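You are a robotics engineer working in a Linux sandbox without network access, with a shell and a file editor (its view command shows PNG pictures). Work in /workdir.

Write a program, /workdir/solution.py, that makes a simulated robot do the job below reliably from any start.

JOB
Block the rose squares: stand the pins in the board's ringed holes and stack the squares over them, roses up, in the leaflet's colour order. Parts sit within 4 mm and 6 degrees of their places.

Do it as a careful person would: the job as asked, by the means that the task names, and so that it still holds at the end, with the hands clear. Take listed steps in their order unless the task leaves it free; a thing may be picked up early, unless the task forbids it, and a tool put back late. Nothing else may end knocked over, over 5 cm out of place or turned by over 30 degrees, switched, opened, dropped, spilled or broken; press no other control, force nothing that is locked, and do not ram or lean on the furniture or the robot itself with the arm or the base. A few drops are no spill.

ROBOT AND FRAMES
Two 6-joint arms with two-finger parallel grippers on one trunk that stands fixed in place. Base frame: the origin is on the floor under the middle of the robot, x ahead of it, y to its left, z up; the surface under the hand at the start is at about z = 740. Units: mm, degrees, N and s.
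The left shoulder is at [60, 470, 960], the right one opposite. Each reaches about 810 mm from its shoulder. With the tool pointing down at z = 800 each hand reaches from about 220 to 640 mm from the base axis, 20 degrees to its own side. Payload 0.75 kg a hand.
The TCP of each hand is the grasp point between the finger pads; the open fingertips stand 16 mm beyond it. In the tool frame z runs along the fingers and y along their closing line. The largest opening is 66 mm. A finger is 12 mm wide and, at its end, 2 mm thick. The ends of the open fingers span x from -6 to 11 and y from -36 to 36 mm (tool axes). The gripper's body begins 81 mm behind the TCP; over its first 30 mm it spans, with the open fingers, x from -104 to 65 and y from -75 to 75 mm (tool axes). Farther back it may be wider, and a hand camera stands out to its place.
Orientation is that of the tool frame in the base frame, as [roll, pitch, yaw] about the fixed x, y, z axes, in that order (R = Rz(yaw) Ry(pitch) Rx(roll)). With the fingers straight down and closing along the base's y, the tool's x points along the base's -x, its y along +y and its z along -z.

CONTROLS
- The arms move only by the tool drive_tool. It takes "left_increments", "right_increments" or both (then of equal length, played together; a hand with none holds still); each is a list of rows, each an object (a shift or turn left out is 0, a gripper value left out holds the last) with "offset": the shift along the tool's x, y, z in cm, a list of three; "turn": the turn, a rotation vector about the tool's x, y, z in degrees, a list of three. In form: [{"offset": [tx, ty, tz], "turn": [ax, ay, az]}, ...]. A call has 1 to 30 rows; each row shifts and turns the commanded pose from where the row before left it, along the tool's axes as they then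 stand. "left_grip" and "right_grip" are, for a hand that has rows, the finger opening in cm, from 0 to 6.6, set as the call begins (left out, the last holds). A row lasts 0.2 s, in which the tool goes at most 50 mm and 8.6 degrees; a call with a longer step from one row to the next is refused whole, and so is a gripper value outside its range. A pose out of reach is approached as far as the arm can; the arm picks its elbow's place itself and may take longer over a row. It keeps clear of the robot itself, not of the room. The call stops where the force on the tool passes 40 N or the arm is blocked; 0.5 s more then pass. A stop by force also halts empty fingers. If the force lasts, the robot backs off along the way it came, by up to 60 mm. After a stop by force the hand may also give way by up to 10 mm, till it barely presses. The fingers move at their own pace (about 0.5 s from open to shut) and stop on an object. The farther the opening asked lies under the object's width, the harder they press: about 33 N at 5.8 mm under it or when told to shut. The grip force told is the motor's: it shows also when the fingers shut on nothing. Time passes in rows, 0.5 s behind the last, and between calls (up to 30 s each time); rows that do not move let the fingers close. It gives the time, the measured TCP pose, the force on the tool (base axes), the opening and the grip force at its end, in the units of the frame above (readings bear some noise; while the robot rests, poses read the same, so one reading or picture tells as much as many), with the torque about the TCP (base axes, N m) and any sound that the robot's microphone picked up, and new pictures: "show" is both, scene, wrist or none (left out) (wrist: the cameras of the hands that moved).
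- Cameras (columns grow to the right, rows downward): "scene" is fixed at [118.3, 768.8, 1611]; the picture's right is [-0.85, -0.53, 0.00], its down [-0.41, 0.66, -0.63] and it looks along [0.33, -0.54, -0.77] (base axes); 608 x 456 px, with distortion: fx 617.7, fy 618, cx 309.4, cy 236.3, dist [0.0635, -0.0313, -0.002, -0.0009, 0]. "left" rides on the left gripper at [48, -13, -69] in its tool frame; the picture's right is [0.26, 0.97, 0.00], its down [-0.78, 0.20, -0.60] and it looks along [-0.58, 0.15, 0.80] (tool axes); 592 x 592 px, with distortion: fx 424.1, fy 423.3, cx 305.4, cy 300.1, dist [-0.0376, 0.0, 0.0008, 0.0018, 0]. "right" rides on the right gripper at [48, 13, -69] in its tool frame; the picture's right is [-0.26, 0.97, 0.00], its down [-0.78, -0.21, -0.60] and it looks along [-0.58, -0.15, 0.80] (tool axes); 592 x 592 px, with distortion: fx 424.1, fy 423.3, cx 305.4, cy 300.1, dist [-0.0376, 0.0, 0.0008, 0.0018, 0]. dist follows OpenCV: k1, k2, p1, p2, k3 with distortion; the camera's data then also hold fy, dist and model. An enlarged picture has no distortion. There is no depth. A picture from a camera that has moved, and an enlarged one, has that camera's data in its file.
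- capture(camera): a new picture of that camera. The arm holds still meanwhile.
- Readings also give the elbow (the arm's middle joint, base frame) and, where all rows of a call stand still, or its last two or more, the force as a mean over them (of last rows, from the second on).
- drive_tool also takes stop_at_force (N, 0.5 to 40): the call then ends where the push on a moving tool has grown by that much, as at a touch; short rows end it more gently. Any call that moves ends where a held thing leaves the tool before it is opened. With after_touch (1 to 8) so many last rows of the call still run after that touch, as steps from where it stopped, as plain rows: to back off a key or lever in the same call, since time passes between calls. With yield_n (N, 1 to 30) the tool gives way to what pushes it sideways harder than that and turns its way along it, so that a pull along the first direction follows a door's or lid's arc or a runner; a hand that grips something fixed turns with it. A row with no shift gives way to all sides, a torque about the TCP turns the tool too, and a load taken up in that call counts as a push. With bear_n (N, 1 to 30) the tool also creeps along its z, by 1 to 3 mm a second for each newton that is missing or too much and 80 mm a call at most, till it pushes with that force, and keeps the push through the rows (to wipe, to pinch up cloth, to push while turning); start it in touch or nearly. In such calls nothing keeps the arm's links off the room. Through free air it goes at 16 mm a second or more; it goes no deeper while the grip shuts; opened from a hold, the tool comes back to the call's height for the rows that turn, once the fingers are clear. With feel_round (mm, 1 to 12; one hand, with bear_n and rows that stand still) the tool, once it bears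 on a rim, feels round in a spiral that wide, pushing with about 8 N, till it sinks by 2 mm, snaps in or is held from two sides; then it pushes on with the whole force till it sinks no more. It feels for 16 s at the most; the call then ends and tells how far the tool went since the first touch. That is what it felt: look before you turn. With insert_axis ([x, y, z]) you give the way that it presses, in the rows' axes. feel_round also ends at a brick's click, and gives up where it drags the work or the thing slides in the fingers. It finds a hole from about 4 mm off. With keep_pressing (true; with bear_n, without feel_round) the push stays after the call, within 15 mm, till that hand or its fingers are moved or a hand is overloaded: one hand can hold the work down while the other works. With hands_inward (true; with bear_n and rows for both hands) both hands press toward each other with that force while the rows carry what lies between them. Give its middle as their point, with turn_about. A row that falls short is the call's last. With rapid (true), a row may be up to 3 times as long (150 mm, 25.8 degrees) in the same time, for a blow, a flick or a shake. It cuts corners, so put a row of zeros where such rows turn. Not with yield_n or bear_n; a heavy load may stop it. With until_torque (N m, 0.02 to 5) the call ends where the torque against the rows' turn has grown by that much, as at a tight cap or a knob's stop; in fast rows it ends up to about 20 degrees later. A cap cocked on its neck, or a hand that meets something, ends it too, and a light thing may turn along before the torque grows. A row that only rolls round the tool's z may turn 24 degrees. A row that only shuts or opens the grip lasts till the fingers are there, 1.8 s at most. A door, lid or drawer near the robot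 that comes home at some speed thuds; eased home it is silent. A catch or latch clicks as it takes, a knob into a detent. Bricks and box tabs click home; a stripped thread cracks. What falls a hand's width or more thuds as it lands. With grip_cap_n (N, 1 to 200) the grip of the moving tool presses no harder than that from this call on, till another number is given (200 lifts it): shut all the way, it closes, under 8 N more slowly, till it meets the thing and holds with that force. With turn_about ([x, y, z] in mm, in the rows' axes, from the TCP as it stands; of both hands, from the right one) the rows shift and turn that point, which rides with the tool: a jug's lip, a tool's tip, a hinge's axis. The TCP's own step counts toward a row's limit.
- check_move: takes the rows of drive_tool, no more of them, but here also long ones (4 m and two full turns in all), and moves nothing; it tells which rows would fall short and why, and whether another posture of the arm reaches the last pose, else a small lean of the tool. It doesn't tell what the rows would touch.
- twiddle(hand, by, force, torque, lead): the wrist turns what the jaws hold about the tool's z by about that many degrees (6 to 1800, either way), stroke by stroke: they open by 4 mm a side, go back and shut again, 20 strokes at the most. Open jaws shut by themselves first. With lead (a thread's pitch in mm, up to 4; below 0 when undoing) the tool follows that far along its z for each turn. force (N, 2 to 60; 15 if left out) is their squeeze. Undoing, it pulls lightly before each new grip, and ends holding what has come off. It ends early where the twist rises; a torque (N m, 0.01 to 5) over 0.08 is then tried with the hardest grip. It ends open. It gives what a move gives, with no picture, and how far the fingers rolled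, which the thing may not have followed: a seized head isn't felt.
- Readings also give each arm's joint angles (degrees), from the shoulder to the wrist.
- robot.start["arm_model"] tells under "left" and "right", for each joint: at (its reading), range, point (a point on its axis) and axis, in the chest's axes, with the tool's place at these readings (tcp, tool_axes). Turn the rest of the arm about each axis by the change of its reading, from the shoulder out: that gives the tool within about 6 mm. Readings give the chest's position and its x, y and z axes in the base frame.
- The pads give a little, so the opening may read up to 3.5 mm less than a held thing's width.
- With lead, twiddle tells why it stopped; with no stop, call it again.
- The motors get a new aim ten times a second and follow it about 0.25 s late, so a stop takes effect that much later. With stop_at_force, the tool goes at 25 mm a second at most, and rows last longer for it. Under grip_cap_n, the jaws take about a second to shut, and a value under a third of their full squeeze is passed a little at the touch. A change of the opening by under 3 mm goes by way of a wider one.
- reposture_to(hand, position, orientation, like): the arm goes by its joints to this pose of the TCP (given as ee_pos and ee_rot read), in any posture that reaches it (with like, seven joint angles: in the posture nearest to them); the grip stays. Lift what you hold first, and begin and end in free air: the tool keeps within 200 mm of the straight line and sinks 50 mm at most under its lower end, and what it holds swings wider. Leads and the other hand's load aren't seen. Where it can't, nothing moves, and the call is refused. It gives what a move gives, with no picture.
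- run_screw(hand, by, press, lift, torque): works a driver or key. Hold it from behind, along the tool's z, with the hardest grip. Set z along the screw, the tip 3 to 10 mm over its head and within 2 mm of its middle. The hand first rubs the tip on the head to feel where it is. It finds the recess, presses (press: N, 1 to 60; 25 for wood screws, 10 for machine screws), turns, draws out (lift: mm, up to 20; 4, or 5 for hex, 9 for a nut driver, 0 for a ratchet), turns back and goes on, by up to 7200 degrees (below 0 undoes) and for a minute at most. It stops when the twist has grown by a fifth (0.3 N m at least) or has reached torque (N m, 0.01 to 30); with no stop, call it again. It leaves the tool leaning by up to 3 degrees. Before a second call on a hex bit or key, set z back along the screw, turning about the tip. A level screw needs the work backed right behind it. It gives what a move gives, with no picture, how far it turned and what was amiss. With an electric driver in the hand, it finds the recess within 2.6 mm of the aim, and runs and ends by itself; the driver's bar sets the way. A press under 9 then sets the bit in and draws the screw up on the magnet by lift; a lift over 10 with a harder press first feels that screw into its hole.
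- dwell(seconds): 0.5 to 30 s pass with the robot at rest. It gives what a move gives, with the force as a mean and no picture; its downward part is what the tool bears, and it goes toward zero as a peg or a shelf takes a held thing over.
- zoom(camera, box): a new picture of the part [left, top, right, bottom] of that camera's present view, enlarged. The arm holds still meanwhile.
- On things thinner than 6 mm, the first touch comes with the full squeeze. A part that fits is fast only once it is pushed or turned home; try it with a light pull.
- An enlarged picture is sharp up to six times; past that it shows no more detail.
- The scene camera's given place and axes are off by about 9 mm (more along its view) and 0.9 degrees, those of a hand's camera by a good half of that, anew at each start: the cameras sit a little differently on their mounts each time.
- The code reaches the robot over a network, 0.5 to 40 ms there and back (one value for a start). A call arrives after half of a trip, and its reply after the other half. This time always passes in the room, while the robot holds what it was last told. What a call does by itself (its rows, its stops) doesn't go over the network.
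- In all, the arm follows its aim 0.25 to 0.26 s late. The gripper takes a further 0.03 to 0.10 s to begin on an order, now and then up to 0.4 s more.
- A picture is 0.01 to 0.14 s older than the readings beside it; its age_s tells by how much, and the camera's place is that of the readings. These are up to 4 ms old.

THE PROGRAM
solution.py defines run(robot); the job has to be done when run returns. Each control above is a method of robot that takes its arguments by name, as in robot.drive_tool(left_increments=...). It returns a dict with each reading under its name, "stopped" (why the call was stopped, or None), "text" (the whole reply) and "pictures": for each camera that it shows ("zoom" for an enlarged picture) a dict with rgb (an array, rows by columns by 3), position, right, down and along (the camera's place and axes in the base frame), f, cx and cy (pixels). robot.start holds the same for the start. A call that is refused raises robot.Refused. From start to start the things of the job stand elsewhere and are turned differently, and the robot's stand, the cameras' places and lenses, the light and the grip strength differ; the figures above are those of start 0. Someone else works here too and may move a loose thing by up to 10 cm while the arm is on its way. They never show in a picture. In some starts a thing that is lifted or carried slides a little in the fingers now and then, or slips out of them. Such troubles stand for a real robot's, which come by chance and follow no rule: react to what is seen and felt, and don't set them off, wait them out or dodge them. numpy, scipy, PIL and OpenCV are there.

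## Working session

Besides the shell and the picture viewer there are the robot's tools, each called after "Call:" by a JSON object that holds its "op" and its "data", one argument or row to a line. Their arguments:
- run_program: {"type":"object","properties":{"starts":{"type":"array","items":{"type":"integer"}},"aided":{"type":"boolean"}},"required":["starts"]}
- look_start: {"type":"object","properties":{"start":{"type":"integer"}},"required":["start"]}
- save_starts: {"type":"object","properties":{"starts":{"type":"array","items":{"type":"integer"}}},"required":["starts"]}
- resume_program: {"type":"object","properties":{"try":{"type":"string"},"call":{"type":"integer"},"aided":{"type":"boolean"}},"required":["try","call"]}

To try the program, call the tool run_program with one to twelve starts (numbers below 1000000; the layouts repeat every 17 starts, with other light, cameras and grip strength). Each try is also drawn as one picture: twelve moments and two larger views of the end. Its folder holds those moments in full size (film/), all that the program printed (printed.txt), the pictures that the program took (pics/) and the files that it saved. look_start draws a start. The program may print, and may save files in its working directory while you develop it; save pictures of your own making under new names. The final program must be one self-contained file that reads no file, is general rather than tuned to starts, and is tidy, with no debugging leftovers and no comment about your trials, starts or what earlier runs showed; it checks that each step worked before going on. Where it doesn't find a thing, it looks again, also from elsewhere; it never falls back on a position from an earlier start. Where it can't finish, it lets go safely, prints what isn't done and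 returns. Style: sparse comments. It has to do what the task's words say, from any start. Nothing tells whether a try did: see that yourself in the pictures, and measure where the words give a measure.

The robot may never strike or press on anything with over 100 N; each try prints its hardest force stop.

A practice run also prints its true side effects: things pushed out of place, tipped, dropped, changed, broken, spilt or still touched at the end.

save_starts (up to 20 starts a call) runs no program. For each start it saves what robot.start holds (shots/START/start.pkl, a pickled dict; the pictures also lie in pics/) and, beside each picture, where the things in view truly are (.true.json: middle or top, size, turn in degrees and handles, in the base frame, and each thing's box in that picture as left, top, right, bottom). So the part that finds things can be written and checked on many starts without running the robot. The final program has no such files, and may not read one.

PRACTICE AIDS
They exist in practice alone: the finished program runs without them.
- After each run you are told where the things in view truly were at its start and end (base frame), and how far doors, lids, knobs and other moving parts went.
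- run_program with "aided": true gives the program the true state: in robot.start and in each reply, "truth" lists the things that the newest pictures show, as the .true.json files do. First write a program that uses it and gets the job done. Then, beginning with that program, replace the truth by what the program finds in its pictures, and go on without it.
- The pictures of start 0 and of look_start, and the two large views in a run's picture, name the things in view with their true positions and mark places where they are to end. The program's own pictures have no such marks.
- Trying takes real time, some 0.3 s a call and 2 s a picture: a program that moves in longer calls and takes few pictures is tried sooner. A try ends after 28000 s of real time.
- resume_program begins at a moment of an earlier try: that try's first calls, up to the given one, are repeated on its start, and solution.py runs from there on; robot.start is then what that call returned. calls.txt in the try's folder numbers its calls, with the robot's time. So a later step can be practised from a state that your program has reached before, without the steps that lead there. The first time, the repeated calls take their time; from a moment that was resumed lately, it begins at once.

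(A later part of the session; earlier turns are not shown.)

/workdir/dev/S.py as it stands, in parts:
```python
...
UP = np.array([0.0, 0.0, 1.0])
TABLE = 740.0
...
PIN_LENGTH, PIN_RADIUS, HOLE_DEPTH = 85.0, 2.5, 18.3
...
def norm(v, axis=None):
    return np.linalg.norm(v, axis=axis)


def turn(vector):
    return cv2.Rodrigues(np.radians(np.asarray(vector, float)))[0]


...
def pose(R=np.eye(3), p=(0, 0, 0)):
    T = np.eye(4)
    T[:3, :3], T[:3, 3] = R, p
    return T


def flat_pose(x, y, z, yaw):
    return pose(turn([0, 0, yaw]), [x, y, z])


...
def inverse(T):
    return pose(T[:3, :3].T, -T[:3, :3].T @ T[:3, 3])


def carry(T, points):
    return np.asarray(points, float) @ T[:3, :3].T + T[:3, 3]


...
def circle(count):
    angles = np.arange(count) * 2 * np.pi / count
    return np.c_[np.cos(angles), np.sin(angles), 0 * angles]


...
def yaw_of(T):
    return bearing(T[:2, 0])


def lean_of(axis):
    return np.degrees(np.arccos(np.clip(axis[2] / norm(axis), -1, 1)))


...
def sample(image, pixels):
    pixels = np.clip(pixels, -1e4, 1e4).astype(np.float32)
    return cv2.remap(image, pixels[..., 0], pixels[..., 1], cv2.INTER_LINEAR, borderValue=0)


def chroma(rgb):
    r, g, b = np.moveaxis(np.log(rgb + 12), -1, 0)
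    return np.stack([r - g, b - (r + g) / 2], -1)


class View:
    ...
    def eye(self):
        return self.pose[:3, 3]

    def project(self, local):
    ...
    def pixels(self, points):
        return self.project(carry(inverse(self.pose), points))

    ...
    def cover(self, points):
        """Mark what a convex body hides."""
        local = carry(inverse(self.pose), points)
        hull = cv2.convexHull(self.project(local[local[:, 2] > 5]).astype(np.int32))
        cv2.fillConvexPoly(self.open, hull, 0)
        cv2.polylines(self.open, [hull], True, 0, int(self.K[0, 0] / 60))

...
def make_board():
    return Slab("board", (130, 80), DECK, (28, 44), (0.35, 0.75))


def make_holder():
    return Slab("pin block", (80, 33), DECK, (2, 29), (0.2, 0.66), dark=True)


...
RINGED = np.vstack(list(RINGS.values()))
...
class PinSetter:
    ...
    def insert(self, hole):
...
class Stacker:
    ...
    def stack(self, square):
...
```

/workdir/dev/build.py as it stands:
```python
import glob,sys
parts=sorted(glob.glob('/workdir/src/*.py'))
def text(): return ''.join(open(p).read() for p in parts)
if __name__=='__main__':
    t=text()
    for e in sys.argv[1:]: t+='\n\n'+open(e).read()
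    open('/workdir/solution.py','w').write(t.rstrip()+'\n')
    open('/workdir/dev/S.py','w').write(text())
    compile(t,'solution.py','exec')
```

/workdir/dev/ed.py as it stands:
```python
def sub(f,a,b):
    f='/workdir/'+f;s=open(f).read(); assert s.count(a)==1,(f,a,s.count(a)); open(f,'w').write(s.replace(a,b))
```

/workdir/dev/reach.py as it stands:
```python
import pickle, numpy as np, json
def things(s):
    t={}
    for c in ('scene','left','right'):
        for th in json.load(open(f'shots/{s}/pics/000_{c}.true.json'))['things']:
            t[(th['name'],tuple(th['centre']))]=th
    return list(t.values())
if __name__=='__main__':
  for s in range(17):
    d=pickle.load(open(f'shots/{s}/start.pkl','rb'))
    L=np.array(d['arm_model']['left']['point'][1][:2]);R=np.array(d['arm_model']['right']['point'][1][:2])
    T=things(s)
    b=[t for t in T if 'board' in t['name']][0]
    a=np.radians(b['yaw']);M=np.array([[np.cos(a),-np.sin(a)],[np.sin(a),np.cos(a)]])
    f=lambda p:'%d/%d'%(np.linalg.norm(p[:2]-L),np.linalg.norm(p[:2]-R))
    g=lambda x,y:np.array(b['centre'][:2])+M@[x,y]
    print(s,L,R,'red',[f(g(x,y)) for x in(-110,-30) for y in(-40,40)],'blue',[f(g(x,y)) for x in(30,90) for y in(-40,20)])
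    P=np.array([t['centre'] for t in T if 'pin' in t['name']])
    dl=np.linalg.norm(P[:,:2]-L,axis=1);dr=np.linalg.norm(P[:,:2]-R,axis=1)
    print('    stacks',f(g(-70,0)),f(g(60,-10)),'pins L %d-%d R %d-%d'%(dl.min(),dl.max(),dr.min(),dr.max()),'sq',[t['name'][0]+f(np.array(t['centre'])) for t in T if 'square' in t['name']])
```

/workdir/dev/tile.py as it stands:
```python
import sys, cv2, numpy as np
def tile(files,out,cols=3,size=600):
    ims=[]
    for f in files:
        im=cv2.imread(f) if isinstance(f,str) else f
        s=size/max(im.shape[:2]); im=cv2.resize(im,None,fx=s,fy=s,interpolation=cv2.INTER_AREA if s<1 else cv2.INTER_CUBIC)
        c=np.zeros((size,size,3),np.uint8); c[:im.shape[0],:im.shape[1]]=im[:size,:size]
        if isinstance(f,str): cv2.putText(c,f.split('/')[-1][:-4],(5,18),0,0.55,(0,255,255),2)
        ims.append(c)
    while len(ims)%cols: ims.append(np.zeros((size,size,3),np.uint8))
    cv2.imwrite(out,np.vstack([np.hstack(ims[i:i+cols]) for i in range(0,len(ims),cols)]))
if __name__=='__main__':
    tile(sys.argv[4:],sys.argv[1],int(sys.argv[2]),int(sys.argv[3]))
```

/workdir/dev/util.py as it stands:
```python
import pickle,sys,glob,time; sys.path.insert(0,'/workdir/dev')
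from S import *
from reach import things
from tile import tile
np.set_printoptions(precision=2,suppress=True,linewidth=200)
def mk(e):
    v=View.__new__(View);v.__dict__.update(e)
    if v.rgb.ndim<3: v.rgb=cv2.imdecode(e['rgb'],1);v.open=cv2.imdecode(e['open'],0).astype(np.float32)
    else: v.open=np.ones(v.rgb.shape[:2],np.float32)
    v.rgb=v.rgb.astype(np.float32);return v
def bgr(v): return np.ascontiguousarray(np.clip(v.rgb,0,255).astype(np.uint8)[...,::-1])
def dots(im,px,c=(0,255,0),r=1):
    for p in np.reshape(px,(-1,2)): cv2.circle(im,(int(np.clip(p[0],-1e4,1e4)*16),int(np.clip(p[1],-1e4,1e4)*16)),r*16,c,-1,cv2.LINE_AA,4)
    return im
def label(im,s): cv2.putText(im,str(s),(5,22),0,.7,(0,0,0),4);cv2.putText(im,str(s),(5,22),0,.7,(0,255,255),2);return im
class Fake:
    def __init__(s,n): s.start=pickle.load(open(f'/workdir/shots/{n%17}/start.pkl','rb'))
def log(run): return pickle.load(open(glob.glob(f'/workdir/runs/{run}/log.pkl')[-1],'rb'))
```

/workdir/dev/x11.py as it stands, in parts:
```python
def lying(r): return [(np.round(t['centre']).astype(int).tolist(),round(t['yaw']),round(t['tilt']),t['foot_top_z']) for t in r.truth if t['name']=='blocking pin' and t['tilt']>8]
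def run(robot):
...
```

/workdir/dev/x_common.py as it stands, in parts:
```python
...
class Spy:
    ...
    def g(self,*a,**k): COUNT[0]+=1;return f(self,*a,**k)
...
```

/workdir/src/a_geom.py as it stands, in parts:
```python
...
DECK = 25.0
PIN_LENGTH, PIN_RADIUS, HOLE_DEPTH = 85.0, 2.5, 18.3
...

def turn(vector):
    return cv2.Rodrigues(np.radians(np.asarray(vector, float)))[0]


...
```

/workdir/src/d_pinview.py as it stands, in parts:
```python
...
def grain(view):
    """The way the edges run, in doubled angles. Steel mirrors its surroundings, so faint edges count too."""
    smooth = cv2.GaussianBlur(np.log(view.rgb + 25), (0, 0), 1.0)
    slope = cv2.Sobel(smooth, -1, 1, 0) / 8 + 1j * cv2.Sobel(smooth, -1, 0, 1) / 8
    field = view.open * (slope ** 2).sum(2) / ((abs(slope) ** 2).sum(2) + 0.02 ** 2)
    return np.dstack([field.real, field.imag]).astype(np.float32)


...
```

View /workdir/dev/t.png

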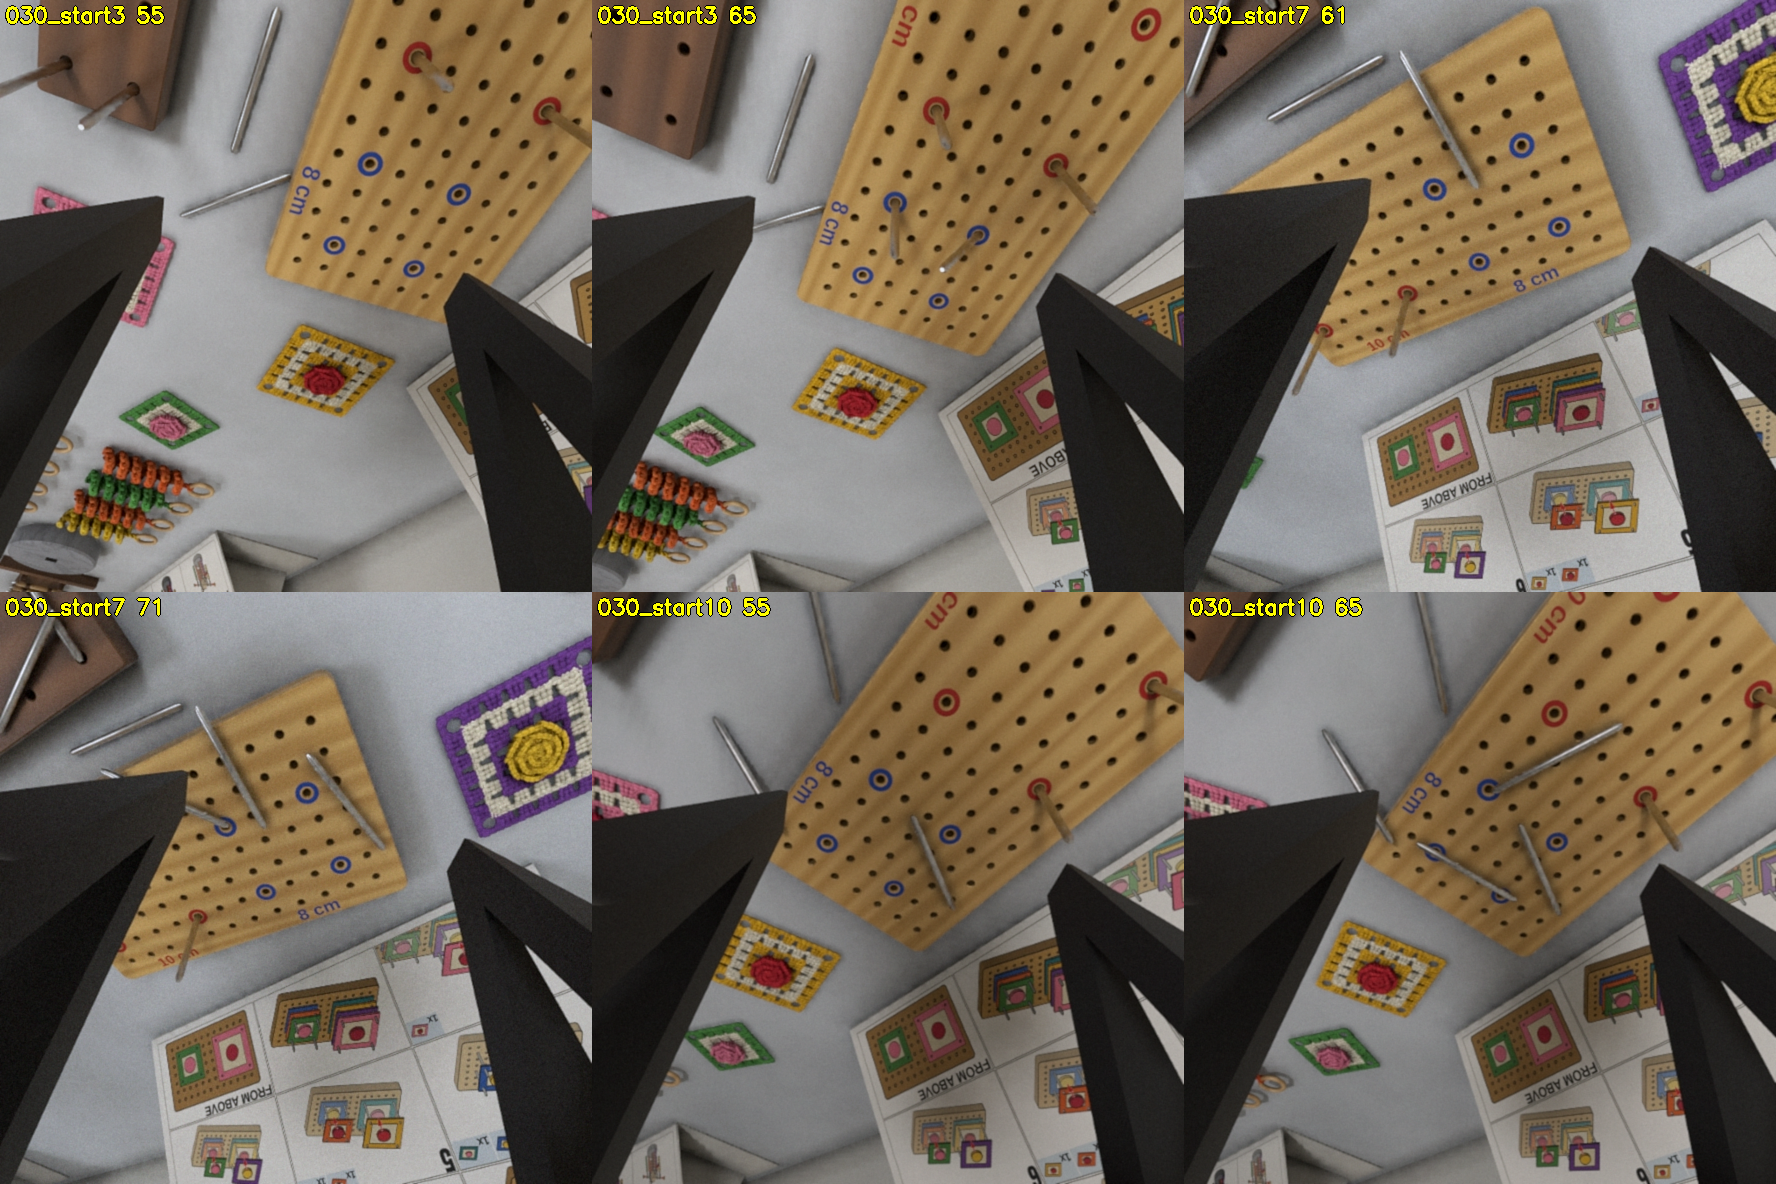

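```bash
cd /workdir && cat >> src/d_pinview.py <<'EOF'
STRIPE = np.array([(s, aside, 1 / 52) for s in range(-36, 37, 6) for aside in (-2.4, -1, 1, 2.4)]
                  + [(s, aside, -0.6 / 14) for s in range(-36, 37, 12) for aside in (-6, 6)]
                  + [(s, aside, -0.3 / 12) for s in (-53, -49, -45, 45, 49, 53) for aside in (-2, 2)])


def stripe_scores(view, pins):
    """How well a whole pin shows, for each of some pairs of its middle and its axis."""
    T, (along, aside, weights) = inverse(view.pose), STRIPE.T
    middles, axes = carry(T, pins[:, 0]), pins[:, 1] @ T[:3, :3].T
    low, middle, high = (view.project(middles + s * axes) @ [1, 1j] for s in (-45, 0, 45))
    way = (high - low) / (abs(high - low) + 1e-6)
    places = (middle[:, None] + np.outer(high - low, along / 90) + np.outer(high + low - 2 * middle, (along / 45) ** 2 / 2)
              + np.outer(1j * way * view.K[0, 0] / middles[:, 2], aside))
    found = sample(grain(view), np.dstack([places.real, places.imag]))
    return -(found[..., 0] @ weights * (way ** 2).real + found[..., 1] @ weights * (way ** 2).imag)


def loose_pins(views, seeds):
    """Climb from some guesses to the pins that all views agree on: each with its score, middle and axis."""
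    noise, found = np.random.default_rng(0).normal, []
    for pin in seeds:
        for depth, size in ((16, 1), (10, 1), (6, 1), (4, 0.7), (2, 0.5), (1, 0.3)):
            ends = pin[0] + np.outer([-0.5, 0.5], PIN_LENGTH * pin[1])
            rays = (ends - views[0].eye) / norm(ends - views[0].eye, 1)[:, None]
            ends = ends + depth * noise(size=(900, 2, 1)) * rays + size * noise(size=(900, 2, 3))
            axes = (ends[:, 1] - ends[:, 0]) / norm(ends[:, 1] - ends[:, 0], 1)[:, None]
            pins = np.vstack([[pin], np.stack([ends.mean(1) + depth / 2 * noise(size=(900, 1)) * axes, axes], 1)])
            scores = np.mean([stripe_scores(view, pins) for view in views], 0)
            pin = pins[scores.argmax()]
        found.append((scores.max(), pin))
    return sorted(found, key=lambda option: -option[0])


def pin_seeds(view, around, count):
    """The likeliest stripes near a point in one picture, taken as level pins."""
    grid, seeds = np.mgrid[-150:151:10, -150:151:1.5, 0:1].reshape(3, -1).T, []
    for yaw in range(0, 180, 3):
        R = turn([0, 0, yaw])
        pins = np.stack(np.broadcast_arrays([*around[:2], TABLE + 15] + grid @ R.T, R[:, 0]), 1)
        scores = stripe_scores(view, pins)
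        seeds += [(scores[i], pins[i]) for i in np.argsort(scores)[-6:]]
    kept = []
    for _, pin in sorted(seeds, key=lambda seed: -seed[0]):
        if all(norm(np.cross(pin[0] - other[0], other[1])) > 5 or abs(pin[1] @ other[1]) < 0.98 for other in kept):
            kept.append(pin)
    return kept[:count]


EOF
python3 dev/build.py; cat > dev/t_loose.py <<'EOF'
from util import *
ims=[]
for r in ('030_start3','030_start7','030_start10'):
    L=log(r);idx=[i for i,e in enumerate(L) if e['tag']=='drop']
    for i in idx[::2]:
        V=[mk(L[i]),mk(L[i+1])];e=L[i];tr={tuple(t['centre']):t for k in (i,i+1) for t in L[k]['truth'] if t['name']=='blocking pin'}
        bt=[t for x in L for t in x['truth'] if 'board' in t['name']][-1];W=flat_pose(*e['board'][:2,3],0,yaw_of(e['board']))@inverse(flat_pose(*bt['centre'][:2],0,bt['yaw']))
        for t in tr.values():
            if t['tilt']<8:
                c=carry(W,t['centre'])
                for v in V: v.cover(c+np.vstack([4*circle(6)+45*UP,4*circle(6)-25*UP]))
        v=V[0];d=v.pose[:3,:3]@[0,-.26,.966];at=v.eye+d*(740-v.eye[2])/d[2]
        t0=time.time();seeds=pin_seeds(V[0],at,10);t1=time.time();F=loose_pins(V,seeds)
        ly=[(carry(W,t['centre']),t['tilt']) for t in tr.values() if t['tilt']>=8]
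        o=[]
        for s,p in F[:7]:
            m=min(ly,key=lambda c:norm(c[0]-p[0])) if ly else None
            o.append('%.2f'%s+(' %s t%d/%d'%((p[0]-m[0]).round().astype(int),min(lean_of(p[1]),lean_of(-p[1])),m[1]) if m and norm(m[0]-p[0])<15 else ' x'))
        print(r,i,len(ly),'%.1f %.1fs'%(t1-t0,time.time()-t1),' | '.join(o))
        im=bgr(V[0])
        for s,p in F:
            if s>.25: a,b=V[0].pixels(p[0]+np.outer([-42,42],p[1])).astype(int);cv2.line(im,a,b,(0,255,0),1);cv2.putText(im,'%.2f'%s,tuple(a),0,.6,(0,0,255),2)
        ims.append(label(im,'%s %d'%(r[4:],i)))
tile(ims,'dev/t.png',6,330)
EOF
python3 dev/t_loose.py
```

```text
030_start3 39 1 1.8 0.4s 0.76 x | 0.73 x | 0.66 x | 0.60 [ 4 -3  3] t85/90 | 0.58 x | 0.58 x | 0.56 x
030_start3 44 2 1.7 0.3s 0.71 x | 0.71 x | 0.70 x | 0.67 [-1  5 10] t72/90 | 0.66 x | 0.64 [ 5  3 -2] t89/90 | 0.60 [ 1 -3  3] t82/90
030_start3 49 3 1.4 0.3s 0.92 x | 0.92 x | 0.85 x | 0.80 x | 0.71 x | 0.66 x | 0.63 x
030_start3 54 4 1.1 0.3s 0.98 x | 0.92 x | 0.89 x | 0.82 x | 0.77 x | 0.74 [ 0 -3  4] t84/90 | 0.71 [-7  3 12] t75/90
030_start3 59 5 1.2 0.2s 0.77 x | 0.72 x | 0.72 x | 0.71 x | 0.64 x | 0.59 x | 0.59 x
030_start3 64 5 1.2 0.2s 0.81 x | 0.81 x | 0.75 [ 3  1 -1] t88/90 | 0.70 [ 3 -1  1] t88/90 | 0.63 x | 0.62 x | 0.57 x
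030_start7 45 1 1.9 0.4s 0.90 [ 2  2 -2] t84/90 | 0.71 x | 0.67 x | 0.65 x | 0.63 x | 0.60 x | 0.59 x
030_start7 50 2 2.0 0.4s 0.90 x | 0.77 [-1  3  1] t81/90 | 0.73 x | 0.72 x | 0.71 [0 4 0] t89/86 | 0.70 x | 0.66 x
030_start7 55 3 1.5 0.3s 0.76 [ 4  2 -5] t81/90 | 0.65 x | 0.58 x | 0.54 x | 0.51 x | 0.50 x | 0.50 x
030_start7 60 4 1.7 0.4s 0.90 x | 0.82 x | 0.78 [-3  2  2] t80/90 | 0.75 x | 0.72 x | 0.69 x | 0.65 x
030_start7 65 5 1.3 0.2s 0.87 [-5  0  4] t83/90 | 0.79 [ 1  2 -3] t89/90 | 0.76 [-6  4  1] t72/90 | 0.75 [3 4 7] t86/90 | 0.72 x | 0.69 x | 0.64 x
030_start7 70 6 1.1 0.3s 0.96 x | 0.96 x | 0.90 x | 0.80 x | 0.79 [ 2  2 -2] t85/90 | 0.76 x | 0.73 [ 3  2 -8] t83/90
030_start10 39 1 1.2 0.3s 0.80 x | 0.80 x | 0.79 x | 0.76 x | 0.74 x | 0.74 x | 0.73 x
030_start10 44 2 1.2 0.3s 0.95 x | 0.89 x | 0.88 x | 0.74 x | 0.71 x | 0.71 x | 0.70 x
030_start10 49 3 1.2 0.3s 0.80 [ 6 -1 -4] t63/68 | 0.75 x | 0.67 [ 5 -8 -2] t85/90 | 0.57 x | 0.56 x | 0.52 x | 0.48 x
030_start10 54 4 1.0 0.2s 0.82 [0 2 0] t85/90 | 0.66 x | 0.65 x | 0.64 x | 0.63 x | 0.60 x | 0.52 x
030_start10 59 5 0.9 0.2s 0.87 x | 0.85 [-5  3 -2] t85/90 | 0.80 [-1 -2 -5] t88/90 | 0.77 [ 5  1 -9] t82/90 | 0.77 [ 3 -1 -5] t71/69 | 0.75 x | 0.64 x
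030_start10 64 6 1.0 0.2s 0.86 [-8  4  2] t82/90 | 0.77 [ 0  4 -2] t85/90 | 0.74 [-1  1  1] t80/90 | 0.72 [ 6 -9 -2] t76/90 | 0.68 x | 0.68 [ 0 -3 -8] t71/69 | 0.60 x
```

View /workdir/dev/t.png

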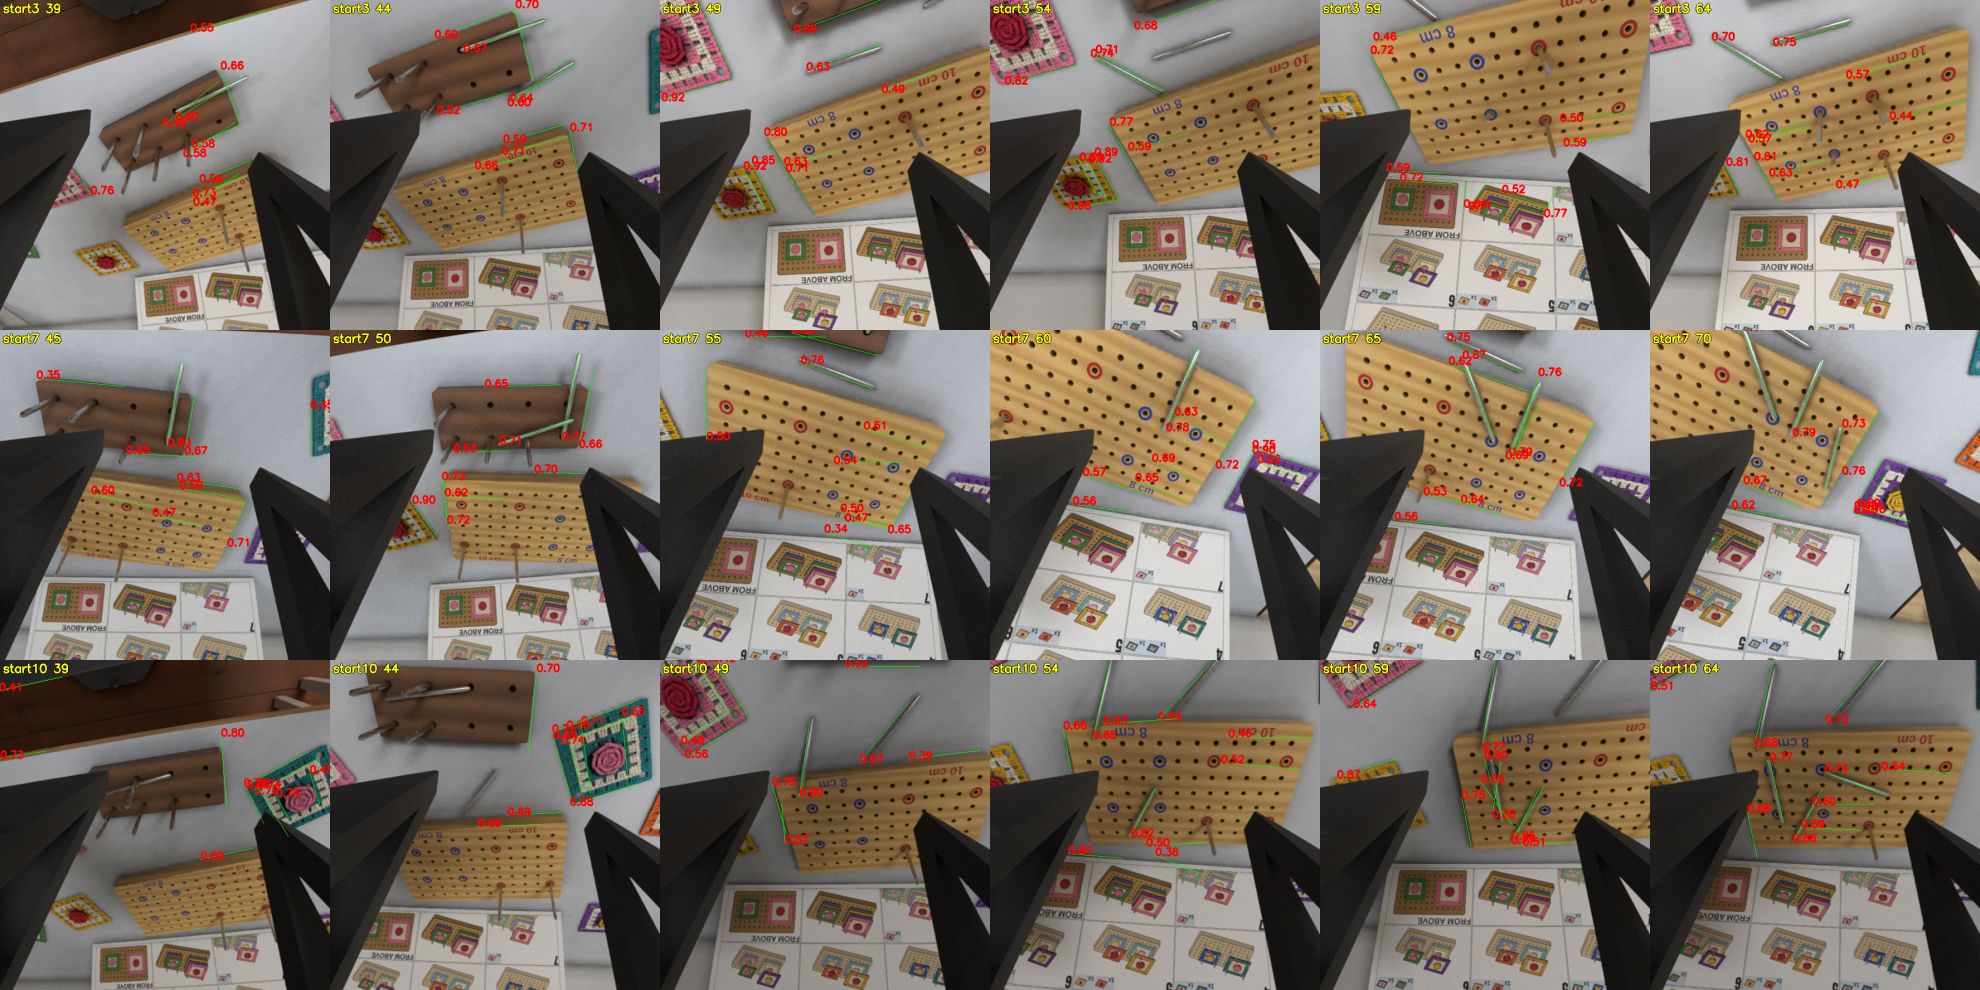

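```bash
cd /workdir && python3 - <<'EOF'
s=open('src/d_pinview.py').read()
a=s.index('STRIPE = ');b=s.index('def loose_pins')
s=s[:a]+'''STATIONS = np.array([(s, 1 / 13) for s in range(-36, 37, 6)] + [(s, -0.08) for s in (-52, -46, 46, 52)])


@functools.lru_cache(8)
def shades(view):
    smooth = cv2.GaussianBlur(view.rgb, (0, 0), 0.7)
    return np.dstack([np.log(smooth.mean(2) + 20), 1.5 * chroma(smooth)[..., 1], grain(view)])


def stripe_scores(view, pins):
    """How well a whole pin shows, given its middle and its axis: as a smooth stripe unlike both its flanks."""
    T, (along, weights) = inverse(view.pose), STATIONS.T
    middles, axes = carry(T, pins[:, 0]), pins[:, 1] @ T[:3, :3].T
    line = view.project(middles[:, None] + along[:, None] * axes[:, None]) @ [1, 1j]
    way = np.exp(1j * np.angle(line[:, -1:] - line[:, :1]))
    places = [line + aside * 1j * way * view.K[0, 0] / middles[:, 2:] for aside in (-5, -1.8, 0, 1.8, 5)]
    found = np.array([sample(shades(view), np.dstack([at.real, at.imag])) for at in places]).view(np.complex64)
    (left, *own, right), ways = found[..., 0], found[1:4:2, ..., 1]
    ridge = np.minimum(abs(own - left) + abs(own - right) - 1.3 * abs(left - right), 0.4).mean(0) / 0.4
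    smooth = -(ways.mean(0) * way.conj() ** 2).real
    return (np.maximum(ridge, 0) * np.clip(2 * smooth, 0, 1)) @ weights


'''+s[b:]
s=s.replace("np.mgrid[-150:151:10, -150:151:1.5, 0:1]","np.mgrid[-150:151:15, -150:151:2, 0:1]").replace("range(0, 180, 3)","range(0, 180, 4)")
open('src/d_pinview.py','w').write(s)
EOF
python3 dev/build.py; python3 dev/t_loose.py
```

```text
030_start3 39 1 0.6 0.3s 0.92 [ 1 -3  3] t84/90 | 0.82 [  3 -11   1] t67/90 | 0.76 [ 2 -3 -6] t72/90 | 0.71 [ 3 -3 -6] t48/90 | 0.67 [ 2 -6 -5] t35/90 | 0.40 x | 0.37 x
030_start3 44 2 0.6 0.3s 0.91 [ 1  2 -2] t83/90 | 0.79 [  5 -14  -1] t63/90 | 0.70 [ 0  2 -6] t55/90 | 0.52 [-5 14 -1] t87/90 | 0.44 x | 0.42 x | 0.35 x
030_start3 49 3 0.6 0.3s 0.89 x | 0.84 [ 1  0 -2] t82/90 | 0.53 x | 0.53 x | 0.52 x | 0.48 x | 0.46 x
030_start3 54 4 0.6 0.3s 0.90 x | 0.84 [ 1  3 -1] t84/90 | 0.82 x | 0.76 x | 0.54 x | 0.50 [ 2  6 -9] t53/90 | 0.43 x
030_start3 59 5 0.5 0.3s 0.81 x | 0.80 x | 0.62 x | 0.61 x | 0.57 x | 0.57 x | 0.54 x
030_start3 64 5 0.6 0.3s 0.86 [ 2 -3 -4] t85/90 | 0.76 x | 0.67 x | 0.63 [ 3  0 -4] t84/90 | 0.59 x | 0.56 x | 0.52 x
030_start7 45 1 0.6 0.3s 0.88 [ 3  2 -2] t87/90 | 0.71 x | 0.62 [ 0  1 -6] t59/90 | 0.58 x | 0.49 x | 0.46 x | 0.46 x
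030_start7 50 2 0.7 0.4s 0.92 [ 1  3 -2] t87/86 | 0.78 [5 2 1] t84/90 | 0.74 x | 0.57 x | 0.55 x | 0.51 x | 0.49 x
030_start7 55 3 0.7 0.3s 0.90 x | 0.90 x | 0.80 [ 3 10  0] t41/90 | 0.66 x | 0.64 x | 0.53 x | 0.46 x
030_start7 60 4 0.5 0.3s 0.99 [4 0 0] t89/90 | 0.76 x | 0.59 x | 0.48 x | 0.46 x | 0.45 x | 0.42 x
030_start7 65 5 0.6 0.3s 0.99 [3 1 0] t89/90 | 0.99 [ 3  3 -1] t87/90 | 0.93 [ 2  1 -3] t82/90 | 0.90 [ 4  2 -2] t83/90 | 0.81 x | 0.81 x | 0.70 x
030_start7 70 6 0.5 0.3s 1.00 [4 1 0] t89/90 | 0.99 [ 4  0 -1] t88/90 | 0.96 x | 0.80 [-1  0 -3] t61/90 | 0.69 [ 4  1 -4] t87/90 | 0.64 x | 0.61 x
030_start10 39 1 0.5 0.4s 0.74 x | 0.70 [-1  8  1] t87/90 | 0.57 x | 0.50 x | 0.47 x | 0.43 x | 0.38 x
030_start10 44 2 0.5 0.3s 0.82 x | 0.78 x | 0.64 [-1  3 -3] t89/90 | 0.59 x | 0.52 x | 0.48 x | 0.46 x
030_start10 49 3 0.6 0.3s 0.79 [ 1  0 -3] t85/90 | 0.75 x | 0.73 [ 6  0 -5] t67/68 | 0.72 [ 10  -3 -11] t50/68 | 0.52 x | 0.46 x | 0.43 x
030_start10 54 4 0.5 0.3s 1.00 [-2  2 -2] t89/90 | 0.93 x | 0.79 x | 0.69 x | 0.67 x | 0.64 x | 0.59 x
030_start10 59 5 0.5 0.3s 1.00 [ 1  1 -1] t89/90 | 0.95 [-7  0 -1] t88/90 | 0.81 [-7 -1 -4] t60/90 | 0.81 [-7  3  4] t73/90 | 0.69 x | 0.65 x | 0.56 x
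030_start10 64 6 1.3 0.5s 1.00 [-2  2  1] t86/90 | 1.00 [  5   3 -13] t80/90 | 0.93 [-1  0 -2] t83/90 | 0.80 x | 0.74 [10 -6 -4] t89/90 | 0.68 x | 0.68 [ 6 -2 -8] t60/69
```

View /workdir/dev/t.png

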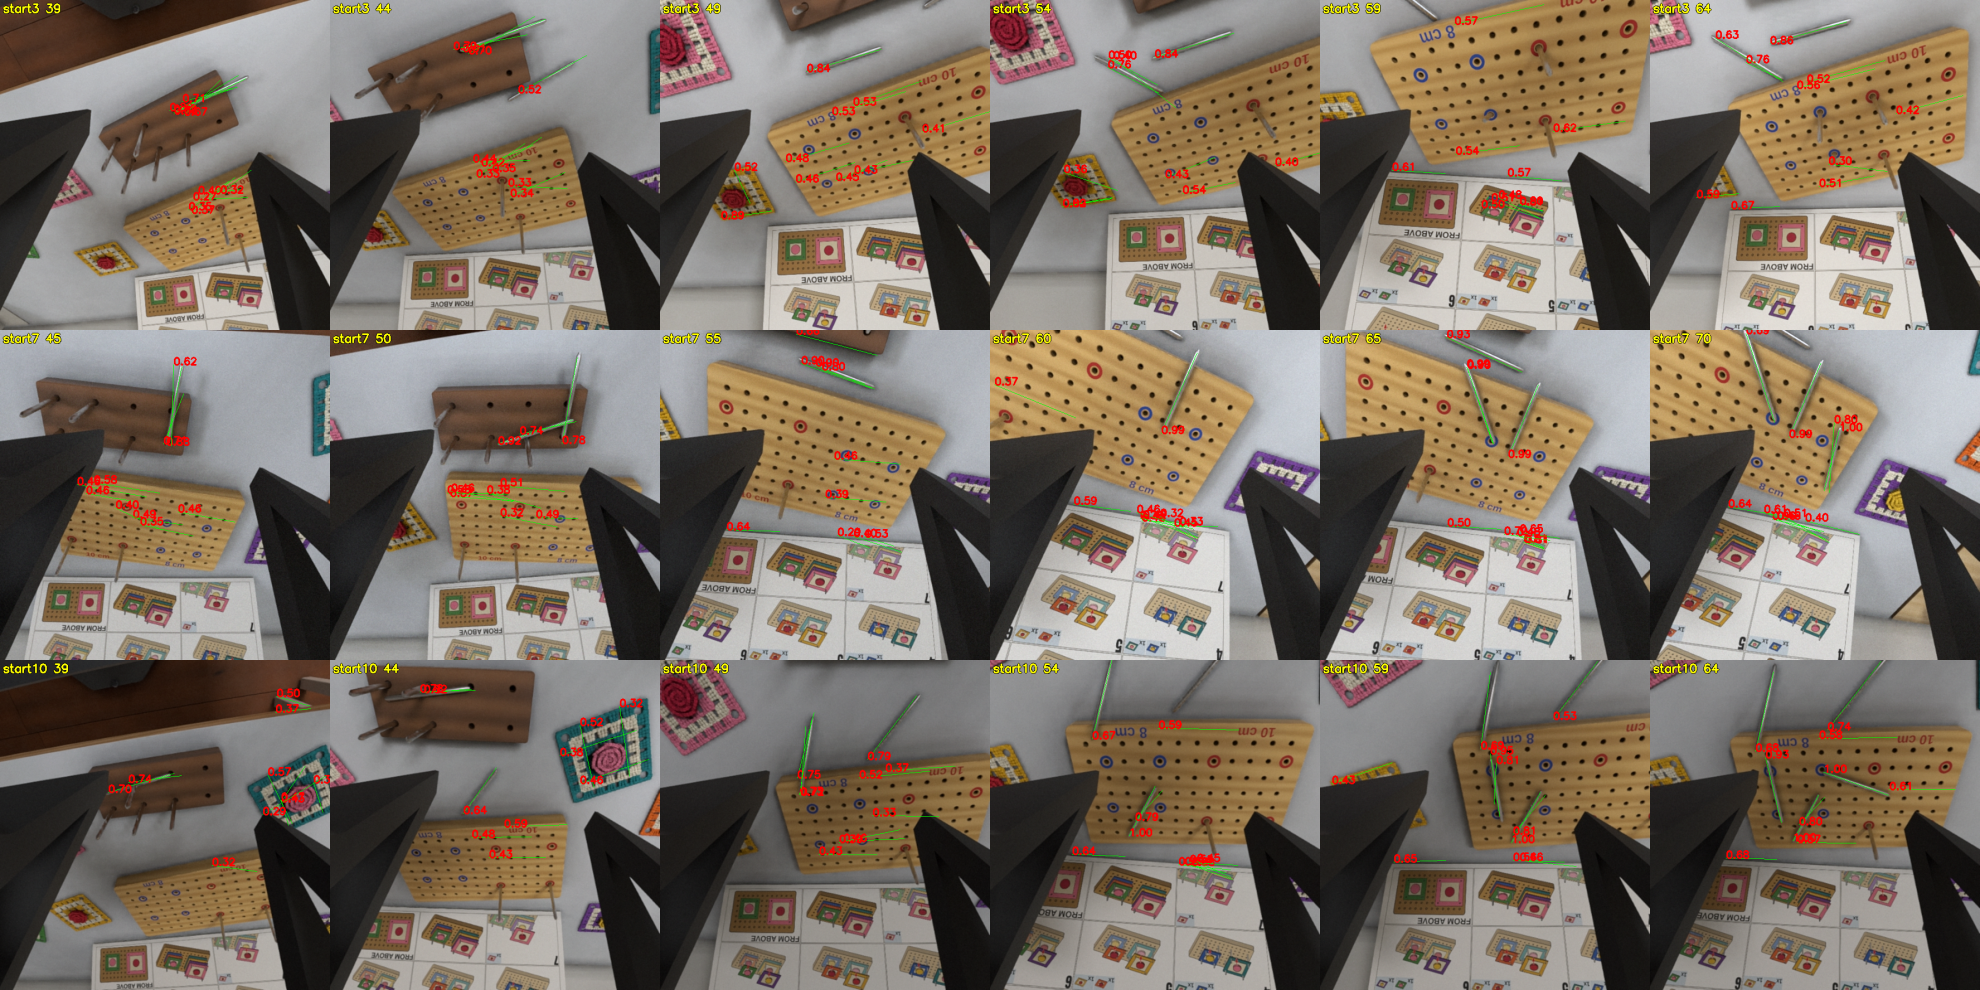

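```bash
cd /workdir && python3 - <<'EOF'
import sys; sys.path.insert(0,'dev')
from ed import sub
s=open('src/d_pinview.py').read()
a=s.index('STATIONS = ')
s=s[:a]+'''STATIONS = np.array([(s, 1 / 13) for s in range(-36, 37, 6)] + [(s, -0.08) for s in (-52, -46, 46, 52)])


@functools.lru_cache(8)
def shades(view):
    smooth = cv2.GaussianBlur(view.rgb, (0, 0), 0.7)
    return np.dstack([np.log(smooth.mean(2) + 20), 1.5 * chroma(smooth)[..., 1], grain(view)])


def stripe_scores(view, pins):
    """How well a whole pin shows, given its middle and its axis: as a smooth grey stripe unlike both its flanks."""
    T, (along, weights) = inverse(view.pose), STATIONS.T
    middles, axes = carry(T, pins[:, 0]), pins[:, 1] @ T[:3, :3].T
    line = view.project(middles[:, None] + along[:, None] * axes[:, None]) @ [1, 1j]
    way = np.exp(1j * np.angle(line[:, -1:] - line[:, :1]))
    places = [line + aside * 1j * way * view.K[0, 0] / middles[:, 2:] for aside in (-5, -1.8, 0, 1.8, 5)]
    found = np.array([sample(shades(view), np.dstack([at.real, at.imag])) for at in places]).view(np.complex64)
    (left, *own, right), ways = found[..., 0], found[1:4:2, ..., 1]
    ridge = np.minimum(abs(own - left) + abs(own - right) - 1.3 * abs(left - right), 0.5).mean(0) / 0.5
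    smooth, grey = -(ways.mean(0) * way.conj() ** 2).real, np.clip(1.3 - 0.7 * abs(own[1].imag), 0.4, 1)
    return (np.maximum(ridge, 0) * np.clip(2 * smooth, 0, 1) * grey) @ weights


def unrest(pins, blocks):
    """How far each pin is from resting with both its halves on the table or on blocks."""
    points = pins[:, :1] + np.linspace(-40, 40, 10)[:, None] * pins[:, 1:]
    over = np.any([(abs(carry(inverse(block.pose), points)[..., :2]) < block.half).all(-1) for block in blocks], 0)
    return abs((points[..., 2] - PIN_RADIUS - TABLE - DECK * over).reshape(-1, 2, 5).min(2)).sum(1)


def stripes(view, around):
    """The likeliest places of a level pin near a point, in one picture."""
    grid, found, kept = np.mgrid[-150:151:15, -150:151:2, 0:1].reshape(3, -1).T, [], []
    for yaw in range(0, 180, 4):
        R = turn([0, 0, yaw])
        pins = np.stack(np.broadcast_arrays([*around[:2], TABLE + 15] + grid @ R.T, R[:, 0]), 1)
        scores = stripe_scores(view, pins)
        found += [(scores[i], pins[i]) for i in np.argsort(scores)[-6:]]
    for _, pin in sorted(found, key=lambda option: -option[0]):
        if all(norm(np.cross(pin[0] - other[0], other[1])) > 8 or abs(pin[1] @ other[1]) < 0.9 for other in kept):
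            kept.append(pin)
    return kept[:6]


def loose_pins(views, around, blocks):
    """Climb from the stripes in each picture to pins that all agree on: each with its score, its middle and axis."""
    noise = np.random.default_rng(0).normal
    for view in views:
        for pin in stripes(view, around):
            for depth, size in ((14, 1), (10, 1), (6, 1), (4, 0.7), (2, 0.5), (1, 0.3)):
                ends = pin[0] + np.outer([-0.5, 0.5], PIN_LENGTH * pin[1])
                ends = ends + depth * noise(size=(1500, 2, 1)) * unit(ends - view.eye) + size * noise(size=(1500, 2, 3))
                axes = unit(ends[:, 1] - ends[:, 0])
                pins = np.vstack([[pin], np.stack([ends.mean(1) + depth / 2 * noise(size=(1500, 1)) * axes, axes], 1)])
                scores = np.mean([stripe_scores(each, pins) for each in views], 0)
                scores -= 0.2 * np.tanh(unrest(pins, blocks) / 20)
                pin = pins[scores.argmax()]
            yield scores.max(), pin


'''
open('src/d_pinview.py','w').write(s)
sub('src/a_geom.py','''def turn(vector):''','''def unit(v):
    return v / norm(v, -1)[..., None]


def turn(vector):''')
sub('dev/t_loose.py',"t0=time.time();seeds=pin_seeds(V[0],at,10);t1=time.time();F=loose_pins(V,seeds)","bd,hd=make_board(),make_holder();bd.pose,hd.pose=e['board'],e['holder'];t0=t1=time.time();G=sorted(loose_pins(V,at,[bd,hd]),key=lambda x:-x[0]);F=[g for k,g in enumerate(G) if all(norm(g[1][0]-h[1][0])>22 for h in G[:k])]")
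sub('dev/t_loose.py',"if m and norm(m[0]-p[0])<15 else ' x')","if m and norm(m[0]-p[0])<25 else ' x')")
EOF
python3 dev/build.py; python3 dev/t_loose.py
```

```text
030_start3 39 1 0.0 3.5s 0.90 [ 1 -3  2] t89/90 | 0.20 x | 0.17 x | 0.16 x | 0.15 x | 0.12 x | 0.11 x
030_start3 44 2 0.0 2.6s 0.89 [ 1 -2  1] t88/90 | 0.44 [-8 19  1] t89/90 | 0.25 x | 0.17 x | 0.13 x
030_start3 49 3 0.0 2.4s 0.71 [0 5 1] t88/90 | 0.45 x | 0.32 x | 0.27 x | 0.25 x | 0.16 x | 0.13 x
030_start3 54 4 0.0 2.9s 0.73 [0 4 0] t88/90 | 0.58 [1 0 1] t89/90 | 0.38 x | 0.29 x | 0.27 x | 0.22 x | 0.17 x
030_start3 59 5 0.0 2.9s 0.65 x | 0.49 x | 0.45 [ 0 -1  1] t89/90 | 0.43 [3 1 0] t89/90 | 0.42 x | 0.42 x | 0.32 x
030_start3 64 5 0.0 3.1s 0.79 [ 2 -2  0] t89/90 | 0.57 x | 0.55 x | 0.52 [2 1 0] t89/90 | 0.46 x | 0.38 x | 0.27 x
030_start7 45 1 0.0 3.2s 0.83 [3 2 1] t89/90 | 0.29 x | 0.25 x | 0.25 x | 0.24 x | 0.23 x | 0.22 x
030_start7 50 2 0.0 2.6s 0.91 [ 1  2 -1] t89/86 | 0.77 [6 2 1] t89/90 | 0.33 x | 0.26 x | 0.25 x
030_start7 55 3 0.0 2.8s 0.84 [2 4 0] t89/90 | 0.53 x | 0.53 x | 0.39 x | 0.38 [ 4  6 -1] t89/86 | 0.20 x | 0.19 [  8 -16  -1] t89/86
030_start7 60 4 0.0 2.9s 0.98 [4 0 1] t89/90 | 0.60 x | 0.53 [5 7 0] t89/90 | 0.49 x | 0.47 x | 0.47 x | 0.44 x
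030_start7 65 5 0.0 2.2s 0.98 [2 1 0] t89/90 | 0.95 [3 3 0] t87/90 | 0.87 [2 2 1] t89/90 | 0.61 x | 0.49 x | 0.47 x | 0.38 [ 3 -9 -2] t89/86
030_start7 70 6 0.0 2.4s 1.00 [0 1 0] t89/90 | 0.98 [1 1 1] t89/90 | 0.87 x | 0.65 [3 2 0] t87/90 | 0.59 [3 5 1] t89/90 | 0.41 x | 0.29 x
030_start10 39 1 0.0 2.2s 0.66 [-1  8  1] t89/90 | 0.51 x | 0.27 x | 0.25 x | 0.24 x | 0.19 x | 0.16 x
030_start10 44 2 0.0 1.7s 0.55 [-3 23  1] t89/90 | 0.49 x | 0.48 [ 4  0 -1] t88/90 | 0.42 x | 0.31 x | 0.27 x
030_start10 49 3 0.0 1.9s 0.62 [ 2 -2 -1] t89/90 | 0.59 [ -9   1 -15] t86/68 | 0.29 x | 0.27 x | 0.26 x | 0.24 x | 0.23 x
030_start10 54 4 0.0 2.0s 1.00 [-3  2  0] t89/90 | 0.83 x | 0.54 x | 0.49 x | 0.48 [ 3 -2 -3] t89/90 | 0.47 [ 5 -1 -6] t66/69
030_start10 59 5 0.0 3.0s 0.99 [-1  1  0] t89/90 | 0.88 [-4  1  0] t89/90 | 0.54 x | 0.54 [ -9   0 -16] t85/69 | 0.46 x | 0.43 x | 0.34 [ 8 -7  1] t89/90
030_start10 64 6 0.0 3.0s 1.00 [-2  2  1] t89/90 | 0.98 [0 5 0] t89/90 | 0.89 [-2  2  0] t87/90 | 0.58 [ 5 -3 -2] t89/90 | 0.58 x | 0.56 [ 6  0 -1] t69/69
```

```bash
cd /workdir && cat > dev/t_stuck.py <<'EOF'
from util import *
L=log('030_start3');ims=[]
for I in ([59,60],[64,65],[59,60,64,65]):
    V=[mk(L[i]) for i in I];B=L[I[0]]['board']
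    rng=np.random.default_rng(0);res=[]
    for h in RINGED:
        m=carry(B,h);ax=unit(np.c_[rng.uniform(-.8,.8,(6000,2)),np.ones(6000)])
        pins=np.stack([m+37*ax+rng.normal(size=(6000,3))*.7,ax],1);sc=np.array([stripe_scores(v,pins) for v in V]);k=sc.mean(0).argmax()
        print(I,h[:2],sc[:,k].round(2),round(lean_of(ax[k])),pins[k,0].round())
for i in (59,60,64,65): ims.append(bgr(mk(L[i]))[80:380,150:450])
tile(ims,'dev/t.png',4,450)
EOF
python3 dev/t_stuck.py
```

```text
[59, 60] [-110.  -40.] [0.33 0.  ] 29 [456. 187. 799.]
[59, 60] [-110.   40.] [0.33 0.  ] 37 [524. 208. 795.]
[59, 60] [-30. -40.] [0.4  0.25] 2 [485. 128. 803.]
[59, 60] [-30.  40.] [0.48 0.2 ] 2 [561. 148. 804.]
[59, 60] [ 30. -40.] [0.38 0.06] 20 [488.  71. 800.]
[59, 60] [30. 20.] [0.41 0.39] 28 [541.  83. 798.]
[59, 60] [ 90. -40.] [0.09 0.37] 35 [512.  32. 796.]
[59, 60] [90. 20.] [0.44 0.08] 33 [555.  35. 796.]
[64, 65] [-110.  -40.] [0.34 0.  ] 32 [452. 186. 798.]
[64, 65] [-110.   40.] [0.07 0.41] 27 [526. 217. 799.]
[64, 65] [-30. -40.] [0.4  0.36] 1 [483. 126. 803.]
[64, 65] [-30.  40.] [0.41 0.29] 2 [561. 148. 804.]
[64, 65] [ 30. -40.] [0.38 0.44] 1 [499.  69. 804.]
[64, 65] [30. 20.] [0.31 0.41] 26 [542.  84. 799.]
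[64, 65] [ 90. -40.] [0.11 0.4 ] 33 [506.  29. 797.]
[64, 65] [90. 20.] [0.44 0.07] 38 [552.  32. 797.]
[59, 60, 64, 65] [-110.  -40.] [0.06 0.   0.34 0.  ] 32 [452. 186. 798.]
[59, 60, 64, 65] [-110.   40.] [0.09 0.   0.07 0.41] 27 [526. 217. 799.]
[59, 60, 64, 65] [-30. -40.] [0.36 0.27 0.4  0.36] 1 [483. 126. 803.]
[59, 60, 64, 65] [-30.  40.] [0.43 0.17 0.41 0.29] 2 [561. 148. 804.]
[59, 60, 64, 65] [ 30. -40.] [0.03 0.11 0.39 0.32] 3 [501.  68. 803.]
[59, 60, 64, 65] [30. 20.] [0.27 0.47 0.31 0.41] 26 [542.  84. 799.]
[59, 60, 64, 65] [ 90. -40.] [0.1  0.07 0.12 0.37] 34 [506.  29. 797.]
[59, 60, 64, 65] [90. 20.] [0.18 0.06 0.44 0.07] 38 [552.  32. 797.]
```

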